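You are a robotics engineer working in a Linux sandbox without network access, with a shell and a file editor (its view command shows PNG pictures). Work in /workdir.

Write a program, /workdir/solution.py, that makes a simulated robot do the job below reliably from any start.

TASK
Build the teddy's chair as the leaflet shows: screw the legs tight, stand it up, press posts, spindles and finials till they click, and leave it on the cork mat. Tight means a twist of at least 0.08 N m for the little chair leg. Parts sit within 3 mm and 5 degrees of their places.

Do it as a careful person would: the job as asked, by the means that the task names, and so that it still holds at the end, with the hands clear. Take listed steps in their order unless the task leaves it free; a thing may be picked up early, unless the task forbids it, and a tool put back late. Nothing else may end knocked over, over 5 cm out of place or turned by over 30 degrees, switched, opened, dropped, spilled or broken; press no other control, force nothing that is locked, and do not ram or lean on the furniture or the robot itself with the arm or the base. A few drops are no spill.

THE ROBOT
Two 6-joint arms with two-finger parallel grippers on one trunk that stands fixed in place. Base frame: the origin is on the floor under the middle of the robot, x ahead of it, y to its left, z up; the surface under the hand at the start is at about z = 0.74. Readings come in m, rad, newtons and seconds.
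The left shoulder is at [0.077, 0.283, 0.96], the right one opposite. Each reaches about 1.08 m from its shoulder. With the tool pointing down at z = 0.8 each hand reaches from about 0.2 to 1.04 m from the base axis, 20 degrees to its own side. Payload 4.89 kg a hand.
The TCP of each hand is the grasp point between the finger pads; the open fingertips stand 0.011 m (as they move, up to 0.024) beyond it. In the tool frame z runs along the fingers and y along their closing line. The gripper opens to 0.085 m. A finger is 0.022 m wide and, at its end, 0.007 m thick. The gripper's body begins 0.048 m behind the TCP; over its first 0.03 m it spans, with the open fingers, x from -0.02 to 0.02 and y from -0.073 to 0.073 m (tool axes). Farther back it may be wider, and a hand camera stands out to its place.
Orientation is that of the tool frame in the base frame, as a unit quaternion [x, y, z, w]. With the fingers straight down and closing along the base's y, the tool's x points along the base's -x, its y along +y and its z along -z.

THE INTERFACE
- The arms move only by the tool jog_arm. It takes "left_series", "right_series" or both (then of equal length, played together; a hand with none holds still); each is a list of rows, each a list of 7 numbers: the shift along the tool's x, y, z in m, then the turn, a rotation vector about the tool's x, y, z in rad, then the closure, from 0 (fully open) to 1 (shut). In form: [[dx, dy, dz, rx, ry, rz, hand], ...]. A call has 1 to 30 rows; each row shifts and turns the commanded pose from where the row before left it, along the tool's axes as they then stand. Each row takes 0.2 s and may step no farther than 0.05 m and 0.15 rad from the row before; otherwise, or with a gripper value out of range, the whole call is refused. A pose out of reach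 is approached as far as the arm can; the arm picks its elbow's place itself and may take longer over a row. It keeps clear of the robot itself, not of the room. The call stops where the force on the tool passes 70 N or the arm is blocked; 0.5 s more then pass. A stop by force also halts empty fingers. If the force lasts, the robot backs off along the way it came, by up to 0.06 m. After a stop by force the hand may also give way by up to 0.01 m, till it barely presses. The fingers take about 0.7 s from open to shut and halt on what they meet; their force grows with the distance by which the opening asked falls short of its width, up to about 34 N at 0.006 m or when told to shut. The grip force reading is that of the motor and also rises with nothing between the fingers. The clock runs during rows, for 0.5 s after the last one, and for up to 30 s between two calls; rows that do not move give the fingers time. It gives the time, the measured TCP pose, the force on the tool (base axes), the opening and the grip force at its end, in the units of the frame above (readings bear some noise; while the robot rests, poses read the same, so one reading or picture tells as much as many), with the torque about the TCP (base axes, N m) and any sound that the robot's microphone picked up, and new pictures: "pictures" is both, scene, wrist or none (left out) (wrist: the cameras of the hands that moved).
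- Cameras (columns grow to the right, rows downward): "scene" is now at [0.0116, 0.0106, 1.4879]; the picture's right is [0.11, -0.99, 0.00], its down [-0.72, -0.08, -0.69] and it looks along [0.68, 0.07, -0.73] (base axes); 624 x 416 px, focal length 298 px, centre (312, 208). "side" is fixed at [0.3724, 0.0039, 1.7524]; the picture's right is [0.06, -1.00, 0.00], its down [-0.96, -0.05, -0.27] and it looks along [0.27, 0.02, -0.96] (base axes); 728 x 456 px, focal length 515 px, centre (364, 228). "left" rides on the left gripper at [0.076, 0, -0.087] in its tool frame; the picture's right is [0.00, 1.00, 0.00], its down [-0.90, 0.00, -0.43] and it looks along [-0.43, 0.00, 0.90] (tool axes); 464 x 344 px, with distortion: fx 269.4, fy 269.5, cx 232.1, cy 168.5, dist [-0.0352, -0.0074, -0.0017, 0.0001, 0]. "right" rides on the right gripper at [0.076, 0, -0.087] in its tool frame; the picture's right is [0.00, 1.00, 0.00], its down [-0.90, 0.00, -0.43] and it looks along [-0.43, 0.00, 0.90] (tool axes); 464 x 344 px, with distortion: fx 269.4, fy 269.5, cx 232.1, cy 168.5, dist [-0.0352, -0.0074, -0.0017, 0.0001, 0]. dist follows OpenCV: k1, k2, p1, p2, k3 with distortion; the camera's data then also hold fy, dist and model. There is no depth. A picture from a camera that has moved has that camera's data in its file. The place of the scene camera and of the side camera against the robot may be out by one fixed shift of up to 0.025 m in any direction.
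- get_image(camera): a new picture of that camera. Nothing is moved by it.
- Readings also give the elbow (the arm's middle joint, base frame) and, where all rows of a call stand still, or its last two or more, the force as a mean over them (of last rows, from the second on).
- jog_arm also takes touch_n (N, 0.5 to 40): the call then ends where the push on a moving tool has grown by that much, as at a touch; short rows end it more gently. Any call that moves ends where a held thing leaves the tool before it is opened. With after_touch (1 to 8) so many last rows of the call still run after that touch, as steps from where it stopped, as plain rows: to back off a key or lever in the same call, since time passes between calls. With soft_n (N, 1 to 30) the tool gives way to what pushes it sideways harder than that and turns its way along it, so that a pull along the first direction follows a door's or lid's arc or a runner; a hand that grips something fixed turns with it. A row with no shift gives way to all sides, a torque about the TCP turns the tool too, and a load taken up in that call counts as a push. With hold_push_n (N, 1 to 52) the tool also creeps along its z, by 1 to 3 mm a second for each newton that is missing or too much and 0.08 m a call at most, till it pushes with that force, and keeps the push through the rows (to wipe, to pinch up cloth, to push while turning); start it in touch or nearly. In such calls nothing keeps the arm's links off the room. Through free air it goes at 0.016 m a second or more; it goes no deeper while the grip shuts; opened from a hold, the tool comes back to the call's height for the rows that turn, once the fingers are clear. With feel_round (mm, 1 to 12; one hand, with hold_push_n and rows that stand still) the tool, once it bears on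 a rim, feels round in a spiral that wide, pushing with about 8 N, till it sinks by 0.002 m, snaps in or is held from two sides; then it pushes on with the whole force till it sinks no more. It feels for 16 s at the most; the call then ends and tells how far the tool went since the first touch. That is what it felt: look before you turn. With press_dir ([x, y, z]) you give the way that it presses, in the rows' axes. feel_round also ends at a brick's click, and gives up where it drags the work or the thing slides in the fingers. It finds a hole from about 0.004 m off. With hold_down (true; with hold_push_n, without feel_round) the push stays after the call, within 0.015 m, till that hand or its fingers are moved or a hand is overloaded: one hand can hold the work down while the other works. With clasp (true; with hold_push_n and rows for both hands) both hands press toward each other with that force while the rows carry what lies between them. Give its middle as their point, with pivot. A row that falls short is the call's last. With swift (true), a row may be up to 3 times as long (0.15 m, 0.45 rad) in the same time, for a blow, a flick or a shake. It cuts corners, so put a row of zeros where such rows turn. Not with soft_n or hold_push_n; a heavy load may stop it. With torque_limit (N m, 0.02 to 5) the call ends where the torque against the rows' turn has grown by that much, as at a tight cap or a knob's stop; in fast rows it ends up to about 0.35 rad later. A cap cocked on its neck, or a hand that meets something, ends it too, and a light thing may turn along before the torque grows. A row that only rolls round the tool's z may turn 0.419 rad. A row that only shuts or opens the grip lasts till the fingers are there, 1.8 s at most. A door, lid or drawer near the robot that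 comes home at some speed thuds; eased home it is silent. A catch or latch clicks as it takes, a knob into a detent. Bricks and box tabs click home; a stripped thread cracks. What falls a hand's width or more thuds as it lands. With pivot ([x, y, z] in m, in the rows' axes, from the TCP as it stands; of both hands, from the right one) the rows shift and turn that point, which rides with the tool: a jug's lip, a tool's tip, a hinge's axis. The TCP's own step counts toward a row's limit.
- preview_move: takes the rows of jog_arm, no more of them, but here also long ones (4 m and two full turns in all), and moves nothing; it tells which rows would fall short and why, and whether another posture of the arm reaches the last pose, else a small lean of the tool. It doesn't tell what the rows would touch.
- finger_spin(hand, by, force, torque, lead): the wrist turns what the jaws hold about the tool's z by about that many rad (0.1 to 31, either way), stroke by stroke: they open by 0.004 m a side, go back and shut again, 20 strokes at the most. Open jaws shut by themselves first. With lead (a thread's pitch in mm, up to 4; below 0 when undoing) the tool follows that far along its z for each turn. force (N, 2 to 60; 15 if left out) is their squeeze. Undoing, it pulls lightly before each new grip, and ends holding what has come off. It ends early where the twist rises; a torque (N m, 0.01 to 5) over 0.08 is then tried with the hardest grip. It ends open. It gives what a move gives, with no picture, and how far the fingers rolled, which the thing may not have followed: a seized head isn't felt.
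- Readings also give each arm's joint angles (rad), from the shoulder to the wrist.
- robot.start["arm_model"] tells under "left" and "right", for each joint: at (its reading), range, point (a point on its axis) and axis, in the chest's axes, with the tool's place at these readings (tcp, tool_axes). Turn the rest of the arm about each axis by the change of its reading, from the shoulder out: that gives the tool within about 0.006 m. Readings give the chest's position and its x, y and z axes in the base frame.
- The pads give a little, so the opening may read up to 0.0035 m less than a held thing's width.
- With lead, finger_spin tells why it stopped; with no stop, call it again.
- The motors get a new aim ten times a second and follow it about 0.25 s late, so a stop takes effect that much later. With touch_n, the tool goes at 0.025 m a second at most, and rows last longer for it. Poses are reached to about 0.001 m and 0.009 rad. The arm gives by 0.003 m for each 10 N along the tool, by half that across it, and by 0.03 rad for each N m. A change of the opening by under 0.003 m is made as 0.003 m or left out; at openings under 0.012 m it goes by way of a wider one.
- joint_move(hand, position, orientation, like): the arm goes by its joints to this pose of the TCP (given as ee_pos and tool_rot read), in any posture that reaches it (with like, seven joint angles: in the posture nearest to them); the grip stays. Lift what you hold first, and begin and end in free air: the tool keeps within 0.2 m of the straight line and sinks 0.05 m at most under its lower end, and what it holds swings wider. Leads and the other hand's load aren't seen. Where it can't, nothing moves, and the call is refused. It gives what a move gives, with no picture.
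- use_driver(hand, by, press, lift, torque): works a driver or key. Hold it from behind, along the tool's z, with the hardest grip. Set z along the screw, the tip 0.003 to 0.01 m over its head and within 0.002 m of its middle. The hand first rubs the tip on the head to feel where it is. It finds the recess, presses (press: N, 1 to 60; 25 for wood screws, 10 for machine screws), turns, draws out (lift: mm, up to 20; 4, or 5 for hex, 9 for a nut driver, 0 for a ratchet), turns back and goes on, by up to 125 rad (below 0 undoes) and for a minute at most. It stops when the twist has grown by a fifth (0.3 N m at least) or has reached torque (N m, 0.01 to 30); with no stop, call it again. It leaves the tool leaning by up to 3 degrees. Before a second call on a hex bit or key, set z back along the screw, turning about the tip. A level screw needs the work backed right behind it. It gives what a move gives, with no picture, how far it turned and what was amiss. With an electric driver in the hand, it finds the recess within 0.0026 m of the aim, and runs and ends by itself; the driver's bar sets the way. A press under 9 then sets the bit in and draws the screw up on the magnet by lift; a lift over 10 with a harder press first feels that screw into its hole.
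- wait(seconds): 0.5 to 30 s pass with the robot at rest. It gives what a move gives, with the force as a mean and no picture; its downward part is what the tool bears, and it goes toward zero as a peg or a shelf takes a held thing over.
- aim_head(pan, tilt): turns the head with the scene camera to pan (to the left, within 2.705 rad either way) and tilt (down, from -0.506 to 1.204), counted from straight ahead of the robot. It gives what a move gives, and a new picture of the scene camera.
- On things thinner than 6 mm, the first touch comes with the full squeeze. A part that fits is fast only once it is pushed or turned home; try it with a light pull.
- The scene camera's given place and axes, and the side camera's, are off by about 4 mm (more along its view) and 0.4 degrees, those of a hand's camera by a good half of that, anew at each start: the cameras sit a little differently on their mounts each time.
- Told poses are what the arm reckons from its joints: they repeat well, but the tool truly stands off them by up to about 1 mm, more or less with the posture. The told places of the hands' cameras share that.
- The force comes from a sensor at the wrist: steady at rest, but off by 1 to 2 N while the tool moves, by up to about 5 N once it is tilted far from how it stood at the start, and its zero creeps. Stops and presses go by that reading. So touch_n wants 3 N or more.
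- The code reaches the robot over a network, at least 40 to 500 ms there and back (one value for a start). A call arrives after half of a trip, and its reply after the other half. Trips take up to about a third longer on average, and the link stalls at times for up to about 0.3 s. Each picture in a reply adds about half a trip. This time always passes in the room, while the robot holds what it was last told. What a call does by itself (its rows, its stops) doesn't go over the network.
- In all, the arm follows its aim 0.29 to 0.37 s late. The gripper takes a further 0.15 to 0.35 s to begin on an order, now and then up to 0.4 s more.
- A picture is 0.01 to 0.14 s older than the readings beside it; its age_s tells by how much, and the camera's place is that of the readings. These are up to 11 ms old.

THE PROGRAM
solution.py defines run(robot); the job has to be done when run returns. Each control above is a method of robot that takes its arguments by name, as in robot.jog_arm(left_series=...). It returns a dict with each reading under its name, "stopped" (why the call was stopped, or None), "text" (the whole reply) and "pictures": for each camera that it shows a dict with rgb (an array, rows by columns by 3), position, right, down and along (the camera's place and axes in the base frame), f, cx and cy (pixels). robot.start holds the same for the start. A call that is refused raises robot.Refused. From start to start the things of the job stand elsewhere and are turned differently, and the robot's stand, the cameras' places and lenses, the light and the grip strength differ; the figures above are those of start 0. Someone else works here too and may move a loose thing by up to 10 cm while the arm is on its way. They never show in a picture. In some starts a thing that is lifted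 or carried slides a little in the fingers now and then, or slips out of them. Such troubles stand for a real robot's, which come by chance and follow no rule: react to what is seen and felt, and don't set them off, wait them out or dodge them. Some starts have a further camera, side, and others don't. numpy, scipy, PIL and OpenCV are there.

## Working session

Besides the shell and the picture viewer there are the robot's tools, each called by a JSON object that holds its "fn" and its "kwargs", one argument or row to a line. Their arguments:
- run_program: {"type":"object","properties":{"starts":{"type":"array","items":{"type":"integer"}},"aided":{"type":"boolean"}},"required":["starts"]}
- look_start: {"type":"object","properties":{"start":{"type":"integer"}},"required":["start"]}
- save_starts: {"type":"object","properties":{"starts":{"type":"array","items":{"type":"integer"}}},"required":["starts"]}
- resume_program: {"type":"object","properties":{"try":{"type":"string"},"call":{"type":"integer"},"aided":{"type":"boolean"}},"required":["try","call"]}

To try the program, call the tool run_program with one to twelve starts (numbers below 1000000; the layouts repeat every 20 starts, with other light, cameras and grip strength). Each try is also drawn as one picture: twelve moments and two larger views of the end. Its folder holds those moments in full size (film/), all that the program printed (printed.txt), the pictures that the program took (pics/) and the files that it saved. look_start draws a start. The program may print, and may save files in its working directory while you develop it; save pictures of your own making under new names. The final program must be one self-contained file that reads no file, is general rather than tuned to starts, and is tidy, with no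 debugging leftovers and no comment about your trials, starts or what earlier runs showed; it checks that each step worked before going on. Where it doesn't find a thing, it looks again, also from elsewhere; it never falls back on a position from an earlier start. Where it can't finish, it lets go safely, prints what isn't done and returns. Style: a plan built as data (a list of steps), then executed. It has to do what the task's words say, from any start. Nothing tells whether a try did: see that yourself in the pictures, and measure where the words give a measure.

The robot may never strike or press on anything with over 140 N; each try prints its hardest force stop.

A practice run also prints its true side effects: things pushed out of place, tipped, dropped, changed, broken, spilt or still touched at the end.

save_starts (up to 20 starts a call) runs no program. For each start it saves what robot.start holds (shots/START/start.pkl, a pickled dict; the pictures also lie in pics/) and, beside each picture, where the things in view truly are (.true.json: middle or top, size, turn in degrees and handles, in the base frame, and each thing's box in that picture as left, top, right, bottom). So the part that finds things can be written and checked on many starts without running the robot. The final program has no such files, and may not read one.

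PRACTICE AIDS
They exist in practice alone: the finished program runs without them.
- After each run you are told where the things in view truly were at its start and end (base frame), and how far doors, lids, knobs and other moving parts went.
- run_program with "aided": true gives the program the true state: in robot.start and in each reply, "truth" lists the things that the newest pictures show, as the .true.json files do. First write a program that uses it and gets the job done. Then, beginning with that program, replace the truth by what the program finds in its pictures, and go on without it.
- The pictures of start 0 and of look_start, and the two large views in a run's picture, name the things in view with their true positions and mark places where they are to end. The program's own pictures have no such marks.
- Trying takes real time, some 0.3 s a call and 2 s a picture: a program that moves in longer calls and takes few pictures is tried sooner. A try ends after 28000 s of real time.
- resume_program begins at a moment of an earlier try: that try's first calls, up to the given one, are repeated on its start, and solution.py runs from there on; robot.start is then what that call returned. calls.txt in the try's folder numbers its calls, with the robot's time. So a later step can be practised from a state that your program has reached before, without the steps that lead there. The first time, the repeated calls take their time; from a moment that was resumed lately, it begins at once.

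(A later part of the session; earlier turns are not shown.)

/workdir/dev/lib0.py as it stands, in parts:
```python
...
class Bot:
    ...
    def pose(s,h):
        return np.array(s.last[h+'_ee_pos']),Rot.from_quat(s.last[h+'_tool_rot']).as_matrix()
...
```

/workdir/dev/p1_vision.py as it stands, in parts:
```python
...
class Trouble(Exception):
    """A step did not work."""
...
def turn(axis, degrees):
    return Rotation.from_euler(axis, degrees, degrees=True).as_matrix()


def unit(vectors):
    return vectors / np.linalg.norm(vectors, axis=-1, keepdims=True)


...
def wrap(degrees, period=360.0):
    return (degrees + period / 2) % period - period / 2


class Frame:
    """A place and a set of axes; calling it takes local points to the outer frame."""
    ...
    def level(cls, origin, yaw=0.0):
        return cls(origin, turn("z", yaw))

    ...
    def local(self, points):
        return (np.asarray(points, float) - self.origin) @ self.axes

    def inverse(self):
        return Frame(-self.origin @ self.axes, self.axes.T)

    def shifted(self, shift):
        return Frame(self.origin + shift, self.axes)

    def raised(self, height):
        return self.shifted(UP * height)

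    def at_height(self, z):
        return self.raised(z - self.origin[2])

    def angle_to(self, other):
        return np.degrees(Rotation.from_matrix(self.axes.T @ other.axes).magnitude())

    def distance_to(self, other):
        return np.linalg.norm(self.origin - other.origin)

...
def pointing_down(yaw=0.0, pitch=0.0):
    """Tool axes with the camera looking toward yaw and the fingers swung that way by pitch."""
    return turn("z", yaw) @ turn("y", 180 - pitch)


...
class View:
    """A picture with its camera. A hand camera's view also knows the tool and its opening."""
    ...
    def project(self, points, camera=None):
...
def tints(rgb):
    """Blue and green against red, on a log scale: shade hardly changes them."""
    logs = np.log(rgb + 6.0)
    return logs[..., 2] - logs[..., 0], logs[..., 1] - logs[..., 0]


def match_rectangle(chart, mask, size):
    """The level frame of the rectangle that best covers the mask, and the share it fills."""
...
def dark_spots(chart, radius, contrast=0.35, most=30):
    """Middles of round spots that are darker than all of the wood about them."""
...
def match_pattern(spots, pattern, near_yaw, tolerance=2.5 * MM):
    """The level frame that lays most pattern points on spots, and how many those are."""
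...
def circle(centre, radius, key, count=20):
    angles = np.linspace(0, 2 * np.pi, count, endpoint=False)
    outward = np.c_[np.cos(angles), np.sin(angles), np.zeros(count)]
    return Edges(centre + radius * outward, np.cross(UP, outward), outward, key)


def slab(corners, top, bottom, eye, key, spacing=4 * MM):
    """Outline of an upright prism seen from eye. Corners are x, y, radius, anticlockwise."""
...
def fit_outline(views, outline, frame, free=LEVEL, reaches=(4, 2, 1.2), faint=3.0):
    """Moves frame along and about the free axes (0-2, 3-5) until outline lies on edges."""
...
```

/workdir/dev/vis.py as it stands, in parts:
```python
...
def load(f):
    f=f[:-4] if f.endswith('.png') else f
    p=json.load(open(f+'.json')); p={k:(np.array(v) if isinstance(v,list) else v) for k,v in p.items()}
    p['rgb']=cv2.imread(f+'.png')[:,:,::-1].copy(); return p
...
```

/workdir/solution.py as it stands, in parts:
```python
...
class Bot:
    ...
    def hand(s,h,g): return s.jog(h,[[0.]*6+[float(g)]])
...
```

View /workdir/tmp/a.png

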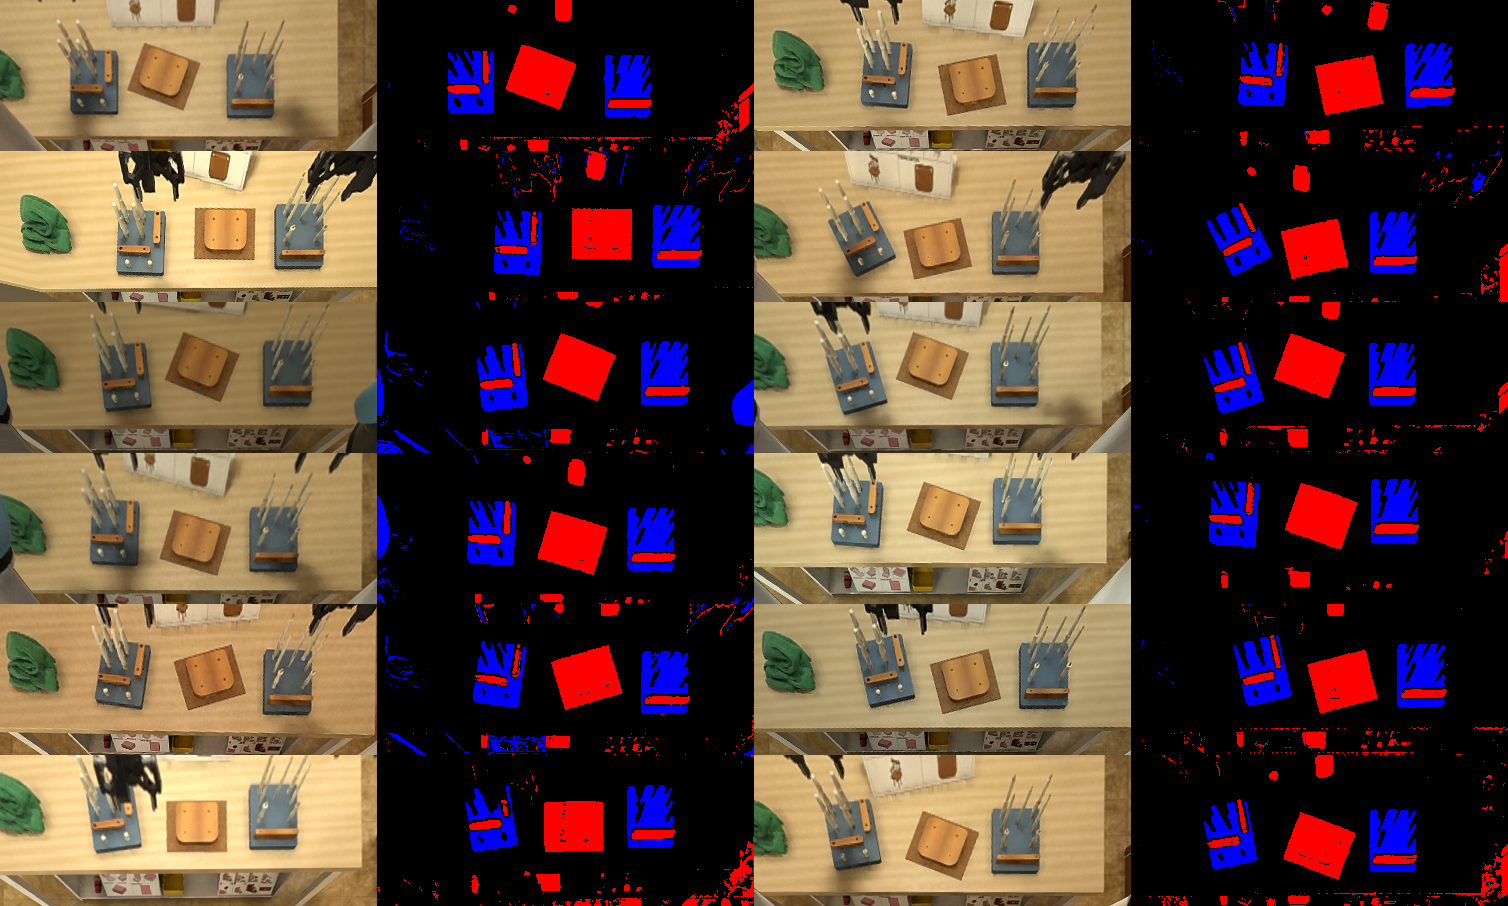

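```bash
cd /workdir; cat > dev/p2_arm.py <<'E'


# ---------------------------------------------------------------- arms

FULL_OPENING = 85 * MM


class Body:
    """The robot, with the newest readings kept at hand."""

    def __init__(self, robot):
        self.robot = robot
        self.readings = robot.start

    def do(self, control, **arguments):
        try:
            reply = getattr(self.robot, control)(**arguments)
        except self.robot.Refused as refusal:
            raise Trouble(f"{control} was refused: {refusal}") from refusal
        if "time_s" in reply:
            self.readings = reply
        return reply


class Arm:
    def __init__(self, body, side):
        self.body, self.side = body, side
        self.sign = 1 if side == "left" else -1
        self.closure = float(np.clip(1 - self.opening / FULL_OPENING, 0, 1))
        self.mount = Frame(CAMERA_PLACE, CAMERA_AXES)

    def reading(self, name):
        return np.array(self.body.readings[f"{self.side}_{name}"], float)

    @property
    def tool(self):
        return Frame(self.reading("ee_pos"), Rotation.from_quat(self.reading("tool_rot")).as_matrix())

    @property
    def opening(self):
        return float(self.reading("gripper_width"))

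    @property
    def force(self):
        return self.reading("force")

    @property
    def roll(self):
        """How far the last joint stands from its middle, as a turn about the tool's z."""
        return -self.sign * self.reading("joint angles")[6]

    def bearing(self, point):
        """The tool's yaw over this point with the last joint in its middle."""
        return np.degrees(np.arctan2(point[1] - self.sign * 0.42, point[0] - 0.06)) + self.sign * 12

    def row(self, shift=(0, 0, 0), spin=(0, 0, 0)):
        return [*map(float, shift), *map(float, spin), self.closure]

    def rows(self, start, end, pace=0.045, swing=0.14):
        shift = end.origin - start.origin
        spin = Rotation.from_matrix(start.axes.T @ end.axes).as_rotvec()
        count = int(max(1, np.ceil(np.linalg.norm(shift) / pace), np.ceil(np.linalg.norm(spin) / swing)))
        step = Rotation.from_rotvec(spin / count).as_matrix()
        rows, axes = [], start.axes
        for _ in range(count):
            rows.append(self.row(shift @ axes / count, spin / count))
            axes = axes @ step
        return rows

    def play(self, rows, **options):
        for first in range(0, len(rows), 30):
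            reply = self.body.do("jog_arm", **{f"{self.side}_series": rows[first:first + 30]}, **options)
            if reply["stopped"]:
                break
        return reply

    def move(self, *targets, pace=0.045, swing=0.14):
        """Through free air by way of the targets; the last must be reached."""
        rows, start = [], self.tool
        for target in targets:
            rows += self.rows(start, target, pace, swing)
            start = target
        for _ in range(3):
            reply = self.play(rows)
            if reply["stopped"]:
                raise Trouble(f"the {self.side} arm was stopped: {reply['stopped']}")
            if self.tool.distance_to(start) > 4 * MM or self.tool.angle_to(start) > 1.5:
                self.play([self.row()] * 3)
            if self.tool.distance_to(start) < 4 * MM and self.tool.angle_to(start) < 1.5:
                return
            rows = self.rows(self.tool, start, pace, swing)
        raise Trouble(f"the {self.side} arm does not reach {start.origin.round(3)}")

    def settle(self, target, point=(0, 0, 0), tolerance=0.35 * MM, angle=0.4):
        """Creeps on until the given point of the tool stands over its target."""
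        for _ in range(8):
            tool = self.tool
            miss = target(point) - tool(point)
            lean = Rotation.from_matrix(tool.axes.T @ target.axes).as_rotvec()
            if np.hypot(*miss[:2]) < tolerance and abs(miss[2]) < MM and target.angle_to(tool) < angle:
                return
            if target.angle_to(tool) < 0.7 * angle:
                lean[:] = 0
            axes = tool.axes @ Rotation.from_rotvec(0.7 * lean).as_matrix()
            self.play(self.rows(tool, Frame(tool(point) + 0.7 * miss - axes @ point, axes)))

    def slide(self, shift, pace, **options):
        """A straight shift of the commanded pose, in base axes."""
        tool = self.tool
        return self.play(self.rows(tool, tool.shifted(shift), pace), **options)

    def rolling(self, angle, rise=0.0):
        count = int(np.ceil(abs(angle) / 0.41))
        return [self.row(spin=(0, 0, angle / count))] * count

    def aim_opening(self, opening):
        """Sets the opening that the next rows ask for."""
        self.closure = float(np.clip(1 - opening / FULL_OPENING, 0, 1))

    def grip(self, opening):
        self.aim_opening(opening)
        self.play([self.row()])
        return self.opening

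    def look(self):
        reply = self.play([self.row()], pictures="wrist")
        return View(reply["pictures"][self.side], self.tool, self.mount, self.opening)
E
cat > dev/p3_parts.py <<'E'


# ---------------------------------------------------------------- the kit

TABLE = 0.74
MAT_TOP = TABLE + 4 * MM
TRAY_TOP = TABLE + 20 * MM
MAT_SIZE = mm(206, 246)
TRAY_SIZE = mm(250, 190)

# The chair's frame: on the seat's upper face, x toward the back, y to the side.
SEAT_THICKNESS = 18 * MM
LEG_LENGTH = 125 * MM
SEAT_CORNERS = mm([80, 85, 22], [-80, 85, 36], [-80, -85, 36], [80, -85, 22])
LEG_HOLES = mm([42, -48, 0], [-42, -48, 0], [42, 48, 0], [-42, 48, 0])
TRAY_CORNERS = mm([125, 95, 8], [-125, 95, 8], [-125, -95, 8], [125, -95, 8])
LEG_SLOTS = mm([85, -10, 0], [20, -10, 0], [85, 55, 0], [20, 55, 0])


def tray_outline(eye):
    edges = slab(TRAY_CORNERS, 0.0, TABLE - TRAY_TOP, eye, -WARM, spacing=5 * MM)
    return [edges]


def seat_outline(holes, radius):
    def outline(eye):
        rim = slab(SEAT_CORNERS, 0.0, -SEAT_THICKNESS, eye, None, spacing=8 * MM)
        rim = Edges(*(column[rim.points[:, 2] == 0] for column in rim[:3]), None)
        return [rim] + [circle(hole, radius, -RED) for hole in holes]
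    return outline
E
cat > dev/p4_job.py <<'E'


# ---------------------------------------------------------------- the job

TRAVEL = 1.06


class Job:
    def __init__(self, robot):
        self.body = Body(robot)
        self.left, self.right = Arm(self.body, "left"), Arm(self.body, "right")
        self.trays, self.mat, self.seat = {}, None, None

    def travel(self, arm, target, height=TRAVEL):
        """Up, across and down to target, turning the wrist the way that its joint allows."""
        tool = arm.tool
        height = max(height, min(tool.origin[2], target.origin[2]))
        start, end = tool.at_height(max(height, tool.origin[2])), target.at_height(max(height, target.origin[2]))
        middle = (start.origin + end.origin) / 2
        yaws = [arm.bearing(f.origin) + wrap(f.yaw - arm.bearing(f.origin)) for f in (start, end)]
        way = [Frame(middle, pointing_down(np.mean(yaws)))] if abs(yaws[1] - yaws[0]) > 120 else []
        stops = [start, *way, end, target]
        arm.move(*[b for a, b in zip([tool] + stops, stops)
                   if b is target or a.distance_to(b) > MM or a.angle_to(b) > 0.5])

    def park(self, arm):
        self.travel(arm, Frame([0.5, arm.sign * 0.5, TRAVEL], pointing_down()))

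    def survey(self):
        picture = self.body.robot.start["pictures"]["scene"]
        chart = Map(View(picture), np.array([0.7, 0, TABLE + 10 * MM]), np.array([0.3, 0.75]), 4 * MM)
        middle = chart.seen & (np.abs(chart.points[..., 0] - 0.72) < 0.2) & (np.abs(chart.points[..., 1]) < 0.55)
        blue, green = (tint - np.median(tint[middle]) for tint in tints(chart.rgb))
        self.mat, share = match_rectangle(chart, (green < -0.14) & (blue < -0.15), MAT_SIZE)
        self.mat = self.mat.at_height(MAT_TOP)
        for arm in (self.left, self.right):
            side = arm.sign * (chart.points[..., 1] - self.mat.origin[1]) > 0
            tray, share = match_rectangle(chart, (blue > 0.35) & (green < blue) & side, TRAY_SIZE)
            self.trays[arm.side] = tray.at_height(TRAY_TOP)
        self.seat = self.mat.raised(SEAT_THICKNESS)

    def spot_seat(self, view, holes=LEG_HOLES):
        chart = Map(view, self.seat.origin, 0.2, 0.8 * MM)
        frame, hits = match_pattern(dark_spots(chart, 3 * MM), holes, self.seat.yaw)
        log("spot", frame, hits)
        return frame

    def calibrate(self, arm):
        """Finds how the hand camera truly sits, from views of the seat's holes all round."""
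        self.park(self.left if arm is self.right else self.right)
        arm.aim_opening(FULL_OPENING)
        self.travel(arm, Frame(self.seat.origin + mm(0, 0, 240), pointing_down(0, -15)))
        self.seat = self.spot_seat(arm.look())
        views = []
        for yaw, height in ((-70, 190), (-120, 95), (0, 95), (120, 95), (70, 190)):
            target = Frame(self.seat.origin + mm(0, 0, height), pointing_down(arm.bearing(self.seat.origin) + yaw))
            self.travel(arm, target, height=0)
            views.append(arm.look())
        sights = []
        for view in views:
            seat = fit_outline([view], seat_outline(LEG_HOLES, 3 * MM), self.seat, reaches=(6, 3, 1.5)).frame
            for hole in LEG_HOLES:
                fit = fit_outline([view], lambda eye: [circle(hole, 3 * MM, -RED)], seat, SHIFT, (2.5, 1.5))
                if fit.shares[0] > 0.8:
                    sights.append((view, hole, view.project(fit.frame(hole))))

        def unpack(values):
            mount = Frame(CAMERA_PLACE + values[:3], CAMERA_AXES @ Rotation.from_rotvec(values[3:6]).as_matrix())
            return mount, self.seat @ Frame.level([*values[6:8], 0], np.degrees(values[8]))

        def misses(values):
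            mount, seat = unpack(values)
            errors = [view.project(seat(hole), view.tool @ mount) - pixel for view, hole, pixel in sights]
            return np.r_[np.ravel(errors), values[:3] * 0.2 / (2 * MM), values[3:6] * 0.2 / 0.005]

        result = least_squares(misses, np.zeros(9), loss="soft_l1", f_scale=0.3, x_scale=MM)
        arm.mount, self.seat = unpack(result.x)
        log("calib", arm.side, len(sights), result.x[:3] / MM, np.degrees(result.x[3:6]), np.median(np.abs(result.fun)), self.seat)

    def find_tray(self, arm):
        tray = self.trays[arm.side]
        self.travel(arm, Frame(tray(mm(0, 0, 240)), pointing_down(tray.yaw, -15)))
        view = arm.look()
        chart = Map(view, tray.origin, 0.25, 2.5 * MM)
        blue, green = tints(chart.rgb)
        warm = np.percentile(blue[chart.seen], 35)
        tray, share = match_rectangle(chart, (blue > warm + 0.35) & (green - blue < 0.4), TRAY_SIZE)
        fit = fit_outline([view], tray_outline, tray, reaches=(10, 5, 2.5, 1.5))
        log("tray", arm.side, tray, round(share, 2), fit)
        self.trays[arm.side] = fit.frame

    def screw_leg(self, index):
        arm = self.left
        tray = self.trays["left"]
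        slot = LEG_SLOTS[index]
        hold = LEG_LENGTH - 10 * MM
        arm.aim_opening(40 * MM)
        self.travel(arm, Frame(tray(slot + mm(0, 0, 190)), pointing_down(tray.yaw)))
        fit = fit_outline([arm.look()], tray_outline, tray)
        log("tray", fit, (fit.frame(slot) - tray(slot)) / MM)
        tray = fit.frame
        grasp = Frame(tray(slot + UP * hold), pointing_down(tray.yaw))
        arm.move(grasp)
        arm.settle(grasp)
        log("grip", arm.grip(0))
        held = arm.tool.inverse() @ Frame(tray(slot))
        held.origin[1] = 0
        log("held", held.origin / MM)
        arm.slide(UP * 20 * MM, 5 * MM)
        hole = LEG_HOLES[index]
        axes = pointing_down(self.seat.yaw)
        self.travel(arm, Frame(self.seat(hole) + UP * (hold + 50 * MM), axes), height=1.04)
        fit = fit_outline([arm.look()], seat_outline(LEG_HOLES[index:], 3 * MM), self.seat)
        log("seat", fit, (fit.frame(hole) - self.seat(hole)) / MM)
        self.seat = fit.frame
        home = Frame(self.seat(hole) - axes @ held.origin, axes)
        arm.move(home.raised(13 * MM))
        arm.settle(home.raised(13 * MM), held.origin + mm(0, 0, 9))
        arm.slide(-UP * 16 * MM, 2 * MM, touch_n=5)
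        log("depth", (arm.tool.origin - home.origin) / MM)
        turned = 0
        for stroke in range(7):
            start = arm.roll
            reply = arm.play(arm.rolling(2.8 - start), hold_push_n=9, torque_limit=0.16)
            turned += arm.roll - start
            log("turned", round(turned, 2), (arm.tool.origin - home.origin) / MM, arm.force, arm.reading("ft_torque"), reply["stopped"])
            if reply["stopped"]:
                break
            arm.grip(28 * MM)
            arm.play(arm.rolling(-2.8 - arm.roll))
            arm.settle(Frame(home.origin + UP * max(0, 4 * MM * (1 - turned / 25.1)), pointing_down(arm.tool.yaw)), tolerance=0.6 * MM, angle=0.6)
            arm.grip(0)
        arm.grip(40 * MM)
        arm.slide(UP * 50 * MM, 25 * MM)
        truth()
E
cat > dev/devtools.py <<'E'


import pickle, time
np.set_printoptions(precision=2, suppress=True, linewidth=250)
DEV = {"job": None, "calls": 0, "views": 0}
def log(*a):
    j = DEV["job"]
    print(f"#{DEV['calls']} t={j.body.readings['time_s']}", *a)
def truth(names=None):
    j = DEV["job"]
    if "truth" not in j.body.robot.start: return
    r = j.body.do("get_image", camera="side" if "side" in DEV.get("cams", ["side"]) else "scene")
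    c = j.seat.origin
    print("    TRUE", [(t["name"].split()[-1], [int(round(v*1000)) for v in t.get("centre", t.get("top"))], t["yaw"], t.get("tilt")) for t in r["truth"] if np.hypot(*(np.array(t.get("centre", t.get("top")))-c)[:2]) < 0.15])
_do = Body.do
def _counted(self, control, **kw):
    DEV["calls"] += 1
    r = _do(self, control, **kw)
    for l in r["text"].split("\n"):
        if any(w in l.lower() for w in ("sound", "click", "thud", "crack", "heard", "slid", "left the")): log("TEXT", l[:200])
    return r
Body.do = _counted
_look = Arm.look
def _saved(self, *a, **k):
    v = _look(self, *a, **k)
    pickle.dump({"side": self.side, "picture": self.body.readings["pictures"][self.side], "tool": (self.tool.origin, self.tool.axes), "mount": (self.mount.origin, self.mount.axes), "opening": self.opening}, open(f"v{DEV['calls']:04d}.pkl", "wb"))
    return v
Arm.look = _saved
def _plain(x):
    if isinstance(x, Frame): return ("F", x.origin.tolist(), x.axes.tolist())
    if isinstance(x, np.ndarray): return ("A", x.tolist())
    if isinstance(x, Arm): return ("ARM", {k: _plain(v) for k, v in vars(x).items() if k not in ("body",)})
    if isinstance(x, dict): return {k: _plain(v) for k, v in x.items()}
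    if isinstance(x, list): return [_plain(v) for v in x]
    if isinstance(x, (np.floating, np.integer, np.bool_)): return x.item()
    return x
def _back(x):
    if isinstance(x, tuple) and x and x[0] == "F": return Frame(x[1], x[2])
    if isinstance(x, tuple) and x and x[0] == "A": return np.array(x[1])
    if isinstance(x, dict): return {k: _back(v) for k, v in x.items()}
    if isinstance(x, list): return [_back(v) for v in x]
    return x
def checkpoint(tag):
    j = DEV["job"]
    state = {k: _plain(v) for k, v in vars(j).items() if k != "body"}
    open(f"state_{DEV['calls']:04d}.txt", "w").write(repr((DEV["calls"], tag, state)))
    log("CHECKPOINT", tag)
def restore(job):
    DEV["job"] = job
    if STATE is None: return None
    DEV["calls"], tag, state = STATE
    for k, v in state.items():
        if isinstance(v, tuple) and v and v[0] == "ARM":
            for a, b in v[1].items(): setattr(getattr(job, k), a, _back(b))
        else: setattr(job, k, _back(v))
    return tag
E
cat > dev/build.sh <<'E'
#!/bin/bash
# build.sh tail.py [statefile]
cd /workdir
{ cat dev/p[0-9]*.py dev/devtools.py; if [ -n "$2" ]; then echo "STATE = $(cat $2)"; else echo "STATE = None"; fi; cat $1; } > solution.py
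python3 -m py_compile solution.py && echo built
E
chmod +x dev/build.sh
cat > dev/e6.py <<'E'
def run(robot):
    job=Job(robot); restore(job)
    job.survey(); log(job.trays,job.mat)
    job.calibrate(job.right); job.find_tray(job.right)
    job.calibrate(job.left); job.find_tray(job.left); checkpoint('calibrated')
    for i in range(4):
        job.screw_leg(i); checkpoint(f'leg{i}')
E
dev/build.sh dev/e6.py
```

```text
built
```

{"fn": "run_program", "kwargs": {
  "starts": [0],
  "aided": true
}}

```text
start 0: the program crashed; ended at 11 s after 7 calls; force stops 0; side effects: none; picture: runs/007_start0/film.png
truly, at the start (base frame, m): cork mat top [0.718, 0.102, 0.744], turned -110.0 degrees; little chair seat middle [0.718, 0.102, 0.753], turned 70.0 degrees; armrest middle [0.729, 0.32, 0.773], turned -90.0 degrees; armrest middle [0.64, 0.408, 0.773], turned 0.0 degrees; top rail middle [0.58, -0.255, 0.777], turned -90.0 degrees; little chair leg middle [0.769, 0.443, 0.818], turned -90.0 degrees; little chair leg middle [0.769, 0.378, 0.818], turned -90.0 degrees; little chair leg middle [0.704, 0.443, 0.818], turned -90.0 degrees; little chair leg middle [0.704, 0.378, 0.818], turned -90.0 degrees; back post middle [0.76, -0.195, 0.824], turned -90.0 degrees; back post middle [0.76, -0.315, 0.824], turned -90.0 degrees; short arm post middle [0.645, -0.195, 0.789], turned -90.0 degrees; short arm post middle [0.645, -0.315, 0.789], turned -90.0 degrees; back spindle middle [0.703, -0.195, 0.821], turned -90.0 degrees; back spindle middle [0.73, -0.255, 0.821], turned -90.0 degrees; back spindle middle [0.703, -0.315, 0.821], turned -90.0 degrees
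truly, at the end (base frame, m): cork mat top [0.718, 0.102, 0.744], turned -110.0 degrees; little chair seat middle [0.718, 0.102, 0.753], turned 70.0 degrees; armrest middle [0.729, 0.32, 0.773], turned -90.0 degrees; armrest middle [0.64, 0.408, 0.773], turned 0.0 degrees; top rail middle [0.58, -0.255, 0.777], turned -90.0 degrees; little chair leg middle [0.769, 0.443, 0.818], turned -90.0 degrees; little chair leg middle [0.769, 0.378, 0.818], turned -90.0 degrees; little chair leg middle [0.704, 0.443, 0.818], turned -90.0 degrees; little chair leg middle [0.704, 0.378, 0.818], turned -90.0 degrees; back post middle [0.76, -0.195, 0.824], turned -90.0 degrees; back post middle [0.76, -0.315, 0.824], turned -90.0 degrees; short arm post middle [0.645, -0.195, 0.789], turned -90.0 degrees; short arm post middle [0.645, -0.315, 0.789], turned -90.0 degrees; back spindle middle [0.703, -0.195, 0.821], turned -90.0 degrees; back spindle middle [0.73, -0.255, 0.821], turned -90.0 degrees; back spindle middle [0.703, -0.315, 0.821], turned -90.0 degrees
#0 t=0.0 {'left': [680. 384. 760.] mm, yaw -0.00, tilt 0.00, 'right': [ 668. -252.  760.] mm, yaw -0.00, tilt 0.00} [704. 100. 744.] mm, yaw -21.00, tilt 0.00
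Traceback (most recent call last):
  File "solution.py", line 659, in run
    job.calibrate(job.right); job.find_tray(job.right)
    ~~~~~~~~~~~~~^^^^^^^^^^^
  File "solution.py", line 515, in calibrate
    self.travel(arm, Frame(self.seat.origin + mm(0, 0, 240), pointing_down(0, -15)))
    ~~~~~~~~~~~^^^^^^^^^^^^^^^^^^^^^^^^^^^^^^^^^^^^^^^^^^^^^^^^^^^^^^^^^^^^^^^^^^^^^
  File "solution.py", line 486, in travel
    arm.move(*[b for a, b in zip([tool] + stops, stops)
    ~~~~~~~~^^^^^^^^^^^^^^^^^^^^^^^^^^^^^^^^^^^^^^^^^^^
  File "solution.py", line 398, in move
    raise Trouble(f"the {self.side} arm does not reach {start.origin.round(3)}")
<run_path>.Trouble: the right arm does not reach [0.7 0.1 1. ]
```

```bash
cd /workdir; cat > dev/reach.py <<'E'
import numpy as np, json
def margin(sign,p,z):
    d2=(p[...,0]-0.06)**2+(p[...,1]-sign*0.42)**2
    r=np.sqrt(d2-0.127**2)
    return 0.817-np.hypot(r-0.1,z+0.242-0.96)
def R(a): a=np.radians(a); return np.array([[np.cos(a),-np.sin(a)],[np.sin(a),np.cos(a)]])
need=[(-1,(58,67),1.04),(-1,(58,-67),1.04),(-1,(-35,67),1.0),(-1,(-35,-67),1.0),(-1,(58,0),1.07),(1,(5,67),1.06),(1,(5,-67),1.06),(1,(58,67),1.09),(1,(58,-67),1.09)]
feet=np.array([[42,48],[-42,48],[42,-48],[-42,-48]])/1000
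for s in range(20):
    T={t['name']:t for t in json.load(open(f'shots/{s}/pics/000_scene.true.json'))['things']}
    m=np.array(T['cork mat']['top'][:2]); a=T['cork mat']['yaw']+90
    legs=min(margin(1,m+feet@R(a).T,0.93))
    g=np.stack(np.mgrid[-.08:.081:.005,-.08:.081:.005],-1).reshape(-1,2); out=[]
    for yaw in(0,45,90,135,160,180,200,225,270,315):
        c=m+g
        f=(c[:,None]+feet@R(yaw).T-m)@R(a)
        ok=((abs(f[...,0])<.103-.022)&(abs(f[...,1])<.123-.022)).all(1)
        mg=np.min([margin(sg,c+R(yaw)@np.array(p)/1000,z) for sg,p,z in need],0)
        out.append(int(1000*mg[ok].max()))
    print(s,m,a,'legs',int(legs*1000),out)
E
python3 dev/reach.py
```

```text
0 [0.718 0.102] -20.0 legs 115 [-19, -7, -17, 0, 20, 11, 17, 31, 10, -11]
1 [ 0.69  -0.131] 11.0 legs -2 [-34, -30, 15, 44, 28, 20, 12, -23, -32, -24]
2 [ 0.692 -0.154] -1.0 legs -18 [-40, -49, 7, 27, 15, 13, -16, -42, -42, -42]
3 [0.656 0.019] 13.0 legs 112 [51, 53, 62, 82, 86, 93, 98, 87, 63, 52]
4 [ 0.757 -0.058] -22.0 legs 0 [-58, -55, -21, 17, 28, 1, -20, -33, -63, -47]
5 [0.766 0.034] -21.0 legs 43 [-30, -28, -21, 4, 21, 15, 7, -1, -31, -22]
6 [ 0.664 -0.036] -16.0 legs 81 [29, 27, 59, 94, 96, 80, 63, 43, 23, 36]
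7 [ 0.76  -0.009] -19.0 legs 24 [-37, -36, -8, 27, 36, 16, 2, -7, -37, -31]
8 [ 0.744 -0.089] 17.0 legs -17 [-50, -45, -7, 28, 18, 6, 1, -30, -53, -40]
9 [ 0.708 -0.089] 14.0 legs 10 [-22, -21, 22, 56, 43, 34, 26, -9, -24, -12]
10 [ 0.743 -0.044] 0.0 legs 10 [-15, -32, 7, 28, 34, 37, 15, -11, -19, -26]
11 [ 0.66  -0.006] -21.0 legs 105 [37, 40, 69, 105, 110, 88, 74, 63, 38, 48]
12 [0.644 0.027] -17.0 legs 135 [58, 62, 75, 97, 114, 108, 97, 85, 61, 69]
13 [0.759 0.011] 19.0 legs 23 [-24, -16, -20, 7, 5, 13, 30, 14, -10, -24]
14 [ 0.642 -0.026] 15.0 legs 98 [58, 58, 79, 107, 105, 110, 108, 72, 60, 67]
15 [ 0.655 -0.01 ] 21.0 legs 97 [55, 60, 63, 94, 90, 97, 109, 76, 53, 63]
16 [ 0.663 -0.054] -14.0 legs 70 [20, 20, 57, 91, 94, 78, 54, 34, 17, 29]
17 [ 0.656 -0.078] 16.0 legs 56 [17, 25, 66, 100, 84, 72, 68, 34, 18, 31]
18 [ 0.766 -0.062] -25.0 legs -6 [-69, -64, -31, 10, 16, -9, -29, -42, -73, -56]
19 [0.739 0.045] 24.0 legs 57 [-23, -8, -23, 5, 0, 15, 34, 24, -6, -17]
```

```bash
cd /workdir; python3 - <<'E'
import re
p='dev/p2_arm.py'; s=open(p).read()
s=s.replace('''    def bearing(self, point):
        """The tool's yaw over this point with the last joint in its middle."""
        return np.degrees(np.arctan2(point[1] - self.sign * 0.42, point[0] - 0.06)) + self.sign * 12
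''','''    def bearing(self, point):
        """The tool's yaw over this point with the last joint in its middle."""
        x, y = (point - self.base)[:2]
        return np.degrees(np.arctan2(y, x) + self.sign * np.arcsin(WRIST_ASIDE / np.hypot(x, y)))

    def spare_reach(self, points):
        """How much farther the arm could stretch with the tool pointing down at these points."""
        way = np.asarray(points) - self.base
        out = np.sqrt(way[..., 0] ** 2 + way[..., 1] ** 2 - WRIST_ASIDE ** 2)
        return ARM_LENGTH - np.hypot(out - WRIST_BEHIND, way[..., 2] + WRIST_ABOVE)

    def within_reach(self, frame, spare=10 * MM):
        """The frame, drawn toward the arm's base as far as needed."""
        inward = unit((self.base - frame.origin) * [1, 1, 0])
        while self.spare_reach(frame.origin) < spare:
            frame = frame.shifted(inward * 2 * MM)
        return frame
''')
s=s.replace('''FULL_OPENING = 85 * MM
''','''FULL_OPENING = 85 * MM
ARM_LENGTH = 0.817
WRIST_ASIDE, WRIST_BEHIND, WRIST_ABOVE = 0.127, 0.1, 0.242
''')
s=s.replace('''        self.mount = Frame(CAMERA_PLACE, CAMERA_AXES)
''','''        self.mount = Frame(CAMERA_PLACE, CAMERA_AXES)
        self.base = np.array([0.06, self.sign * 0.42, 0.96])
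''')
s=s.replace('''    def look(self):''','''    def swing_to(self, target, like):
        """By the joints to target, in the posture nearest to the given angles."""
        reply = self.body.do("joint_move", hand=self.side, position=target.origin.tolist(), like=like,
                             orientation=Rotation.from_matrix(target.axes).as_quat().tolist())
        if reply["stopped"]:
            raise Trouble(f"the {self.side} arm was stopped: {reply['stopped']}")

    def look(self):''')
open(p,'w').write(s)
p='dev/p4_job.py'; s=open(p).read()
a=s.index('        tool = arm.tool\n        height = max'); b=s.index('    def park')
s=s[:a]+'''        tool = arm.tool
        start, end = (f if f.origin[2] > height - MM else arm.within_reach(f.at_height(height))
                      for f in (tool, target))
        yaws = [arm.bearing(f.origin) + wrap(f.yaw - arm.bearing(f.origin)) for f in (start, end)]
        middle = Frame((start.origin + end.origin) / 2, pointing_down(np.mean(yaws)))
        stops = [start, *([middle] if abs(yaws[1] - yaws[0]) > 150 else []), end]
        arm.move(*[b for a, b in zip([tool] + stops, stops)
                   if min(a.distance_to(b), b.distance_to(target)) > MM], target)

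'''+s[b:]
s=s.replace('''Frame(self.seat.origin + mm(0, 0, 240), pointing_down(0, -15)))''','''arm.within_reach(Frame(self.seat.origin + mm(0, 0, 240), pointing_down(arm.bearing(self.seat.origin)))))''')
s+='''
    def standing_place(self):
        """Where on the mat the chair is best reached by both arms, its back toward the robot."""
        shifts = np.stack(np.meshgrid(*[np.arange(-60, 61, 5) * MM] * 2, [0.0]), axis=-1).reshape(-1, 3)
        work = [(self.right, mm([58, 67, 175], [58, -67, 175], [-35, 67, 115], [-35, -67, 115])),
                (self.left, mm([58, 67, 200], [58, -67, 200], [5, 67, 175], [5, -67, 175]))]
        best = (-np.inf, None)
        for yaw in range(140, 200, 5):
            chair = Frame.level(self.mat.origin + UP * (LEG_LENGTH + SEAT_THICKNESS), yaw)
            feet = self.mat.local(chair(LEG_HOLES) + shifts[:, None])[..., :2]
            border = (MAT_SIZE / 2 - np.abs(feet)).min(axis=(1, 2))
            spare = np.min([arm.spare_reach(chair(points) + shifts[:, None]).min(axis=1)
                            for arm, points in work], axis=0)
            merit = np.minimum(spare + 10 * MM, border) + 0.1 * spare - abs(yaw - 165) * 0.05 * MM
            if merit.max() > best[0]:
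                k = np.argmax(merit)
                best = (merit[k], chair.shifted(shifts[k]), spare[k], border[k])
        log("place", best)
        return best[1]

    def stand_up(self):
        left, right = self.left, self.right
        chair = self.standing_place()
        heading = chair.yaw - 180
        level = pointing_down(heading, 90) @ turn("z", 90)
        self.park(left)
        left.swing_to(Frame([0.55, 0.35, TRAVEL], pointing_down(-20, 90) @ turn("z", 90)), [0.0, 0.0, 0.0, 2.0, 0.4, -1.57, 1.57])
        log("joints", left.reading("joint angles"))
        hole = LEG_HOLES[3]
        hanging = chair.at_height(0.88)
        swing = hanging.yaw - self.seat.yaw
        options = []
        for side in (90, -90):
            for change in (swing, swing - 360):
                yaw = self.seat.yaw + np.degrees(np.arctan2(hole[1], hole[0])) + side
                roll = wrap(yaw - right.bearing(self.seat(hole)))
                options.append((max(abs(roll), abs(roll + change)), yaw, change))
        _, yaw, change = min(options)
        log("options", options)
        grasp = Frame(self.seat(hole + UP * (LEG_LENGTH - 12 * MM)), pointing_down(yaw))
        right.aim_opening(45 * MM)
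        self.travel(right, grasp.raised(60 * MM), 1.0)
        right.move(grasp)
        right.settle(grasp, tolerance=0.6 * MM)
        log("grip", right.grip(0), right.force)
        hold = self.seat.inverse() @ right.tool
        right.slide(UP * 30 * MM, 5 * MM)
        log("lifted", right.force, right.reading("ft_torque")); truth()
        start = self.seat.at_height(hanging.origin[2])
        way = [Frame.level(start.origin + share * (hanging.origin - start.origin), start.yaw + share * change) @ hold for share in np.linspace(0, 1, 7)]
        right.move(*way, pace=0.025)
        log("turned", right.force, right.reading("ft_torque")); truth()
        edge = Frame(hanging(mm(45, 0, -9)), level)
        back = edge.shifted(-level[:, 2] * 0.1)
        left.aim_opening(60 * MM)
        left.move(back.at_height(TRAVEL), back)
        log("joints", left.reading("joint angles"))
        left.look()
        left.move(edge, pace=0.02)
        log("grip", left.grip(0), left.force, right.force)
        left.look(); truth()
        right.grip(45 * MM)
        right.slide(UP * 60 * MM, 30 * MM)
        self.park(right)
        log("alone", left.force, left.reading("ft_torque")); truth()
        left.move(edge.at_height(0.93), pace=0.02)
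        for k in range(2):
            left.play([left.row(spin=(0, 0, -np.pi / 20))] * 10)
            log("rolled", left.force, left.reading("ft_torque"), left.reading("joint angles")); truth()
        home = Frame(chair(mm(45, 0, -9)), level @ turn("z", -180))
        left.move(home.raised(10 * MM), pace=0.02)
        left.settle(home.raised(10 * MM), tolerance=MM)
        left.slide(-UP * 20 * MM, 2 * MM, touch_n=4)
        log("down", (left.tool.origin - home.origin) / MM, left.force); truth()
        left.grip(45 * MM)
        left.slide(-level[:, 2] * 0.1, 0.02)
        left.look()
        self.seat = chair; truth()
        left.move(left.tool.at_height(TRAVEL), Frame([0.55, 0.35, TRAVEL], pointing_down(-20, 90) @ turn("z", -90)))
        left.swing_to(Frame([0.5, 0.5, TRAVEL], pointing_down()), [0.0, 0.0, 0.0, 1.8, 1.8, 1.57, 0.0])
        log("joints", left.reading("joint angles"))
'''
open(p,'w').write(s)
E
cat > dev/e6.py <<'E'
def run(robot):
    job=Job(robot); restore(job)
    job.survey(); log(job.trays,job.mat)
    job.calibrate(job.right); job.find_tray(job.right)
    job.calibrate(job.left); job.find_tray(job.left); checkpoint('calibrated')
    for i in range(4):
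        job.screw_leg(i); checkpoint(f'leg{i}')
    job.stand_up(); checkpoint('up')
E
dev/build.sh dev/e6.py
cat > dev/show.sh <<'E'
#!/bin/bash
cd /workdir; d=${1:-$(ls -d runs/* | tail -1)}; echo $d; sed 's/array(//g; s/, tilt 0.00//g; s/np.float64//g; s/frame=//; s/ mm, / /g; s/  */ /g; s/; the commanded pose.*//' $d/printed.txt | cut -c1-${2:-260}
E
chmod +x dev/show.sh
```

```text
built
```

{"fn": "run_program", "kwargs": {
  "starts": [0],
  "aided": true
}}

```text
start 0: the program crashed; ended at 508 s after 298 calls; force stops 0; side effects: wc seat is still touched; picture: runs/008_start0/film.png
truly, at the start (base frame, m): cork mat top [0.718, 0.102, 0.744], turned -110.0 degrees; little chair seat middle [0.718, 0.102, 0.753], turned 70.0 degrees; armrest middle [0.729, 0.32, 0.773], turned -90.0 degrees; armrest middle [0.64, 0.408, 0.773], turned 0.0 degrees; top rail middle [0.58, -0.255, 0.777], turned -90.0 degrees; little chair leg middle [0.769, 0.443, 0.818], turned -90.0 degrees; little chair leg middle [0.769, 0.378, 0.818], turned -90.0 degrees; little chair leg middle [0.704, 0.443, 0.818], turned -90.0 degrees; little chair leg middle [0.704, 0.378, 0.818], turned -90.0 degrees; back post middle [0.76, -0.195, 0.824], turned -90.0 degrees; back post middle [0.76, -0.315, 0.824], turned -90.0 degrees; short arm post middle [0.645, -0.195, 0.789], turned -90.0 degrees; short arm post middle [0.645, -0.315, 0.789], turned -90.0 degrees; back spindle middle [0.703, -0.195, 0.821], turned -90.0 degrees; back spindle middle [0.73, -0.255, 0.821], turned -90.0 degrees; back spindle middle [0.703, -0.315, 0.821], turned -90.0 degrees
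truly, at the end (base frame, m): cork mat top [0.72, 0.102, 0.744], turned -110.0 degrees; little chair seat middle [0.666, 0.069, 0.937], turned -127.0 degrees; armrest middle [0.729, 0.32, 0.773], turned -90.0 degrees; armrest middle [0.64, 0.408, 0.773], turned 0.0 degrees; top rail middle [0.58, -0.255, 0.777], turned -90.0 degrees; little chair leg middle [0.647, 0.143, 0.989], turned 137.0 degrees; little chair leg middle [0.719, 0.263, 0.752], turned -74.0 degrees; little chair leg middle [0.726, 0.115, 0.991], turned 138.0 degrees; little chair leg middle [0.731, 0.121, 0.895], turned 0.0 degrees; back post middle [0.76, -0.195, 0.824], turned -90.0 degrees; back post middle [0.76, -0.315, 0.824], turned -90.0 degrees; short arm post middle [0.645, -0.195, 0.789], turned -90.0 degrees; short arm post middle [0.645, -0.315, 0.789], turned -90.0 degrees; back spindle middle [0.703, -0.195, 0.821], turned -90.0 degrees; back spindle middle [0.73, -0.255, 0.821], turned -90.0 degrees; back spindle middle [0.703, -0.315, 0.821], turned -90.0 degrees
1207031684)), (np.float64(192.6885057597895), np.float64(20.242613095392826), np.float64(-179.05668792968316))]
#273 t=471.9 grip 0.0182 [0.1 0.  0.4]
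#274 t=474.0 lifted [ 0.1  0.1 -4. ] [ 0.16  0.07 -0.01]
    TRUE [('mat', [720, 102, 744], -110.0, None), ('seat', [720, 109, 779], 68.0, 177), ('leg', [778, 134, 847], -100.0, 177), ('leg', [700, 165, 850], -99.0, 177), ('leg', [665, 76, 846], -123.0, 177)]
#276 t=480.5 turned [ 0.2  0.7 -3.2] [-0.25 -0.05  0.01]
    TRUE [('mat', [720, 102, 744], -110.0, None), ('seat', [666, 61, 866], -110.0, 175), ('leg', [608, 36, 934], 82.0, 175), ('leg', [687, 7, 938], 82.0, 175), ('leg', [720, 97, 932], 58.0, 175)]
#278 t=483.5 joints [ 0.31  0.44  0.    2.41  1.27 -1.53  1.57]
#281 t=487.8 grip 0.0185 [-1.5  2.3 -0.6] [ 2. -4.  1.]
    TRUE [('mat', [720, 102, 744], -110.0, None), ('seat', [665, 65, 870], -111.0, 178), ('leg', [609, 37, 938], 81.0, 178), ('leg', [687, 8, 940], 82.0, 178), ('leg', [721, 98, 937], 58.0, 178)]
#286 t=496.1 alone [-0.1 -1.  -0.4] [-0.15  0.21  0.24]
    TRUE [('mat', [720, 102, 744], -110.0, None), ('seat', [666, 63, 871], -111.0, 180), ('leg', [609, 34, 938], 81.0, 180), ('leg', [688, 4, 938], 82.0, 180), ('leg', [722, 94, 937], 58.0, 180)]
#289 t=500.2 rolled [ 0.3 -1.  -3.8] [-0.22  0.25  0.24] [ 0.32  0.41  0.    2.12  0.97 -1.54  3.06]
    TRUE [('mat', [720, 102, 744], -110.0, None), ('seat', [666, 69, 936], -127.0, 95), ('leg', [647, 143, 989], 137.0, 95), ('leg', [726, 115, 991], 138.0, 95), ('leg', [731, 121, 895], -1.0, 95)]
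#291 t=501.1 rolled [ 0.1 -1.1 -3.6] [-0.2   0.28  0.26] [ 0.32  0.41  0.    2.12  0.97 -1.54  3.06]
    TRUE [('mat', [720, 102, 744], -110.0, None), ('seat', [666, 69, 937], -127.0, 95), ('leg', [647, 143, 989], 137.0, 95), ('leg', [726, 115, 991], 138.0, 95), ('leg', [731, 121, 895], 0.0, 95)]
Traceback (most recent call last):
  File "solution.py", line 767, in run
    job.stand_up(); checkpoint('up')
    ~~~~~~~~~~~~^^
  File "solution.py", line 692, in stand_up
    left.move(home.raised(10 * MM), pace=0.02)
    ~~~~~~~~~^^^^^^^^^^^^^^^^^^^^^^^^^^^^^^^^^
  File "solution.py", line 415, in move
    raise Trouble(f"the {self.side} arm does not reach {start.origin.round(3)}")
<run_path>.Trouble: the left arm does not reach [0.62 0.09 0.89]
```

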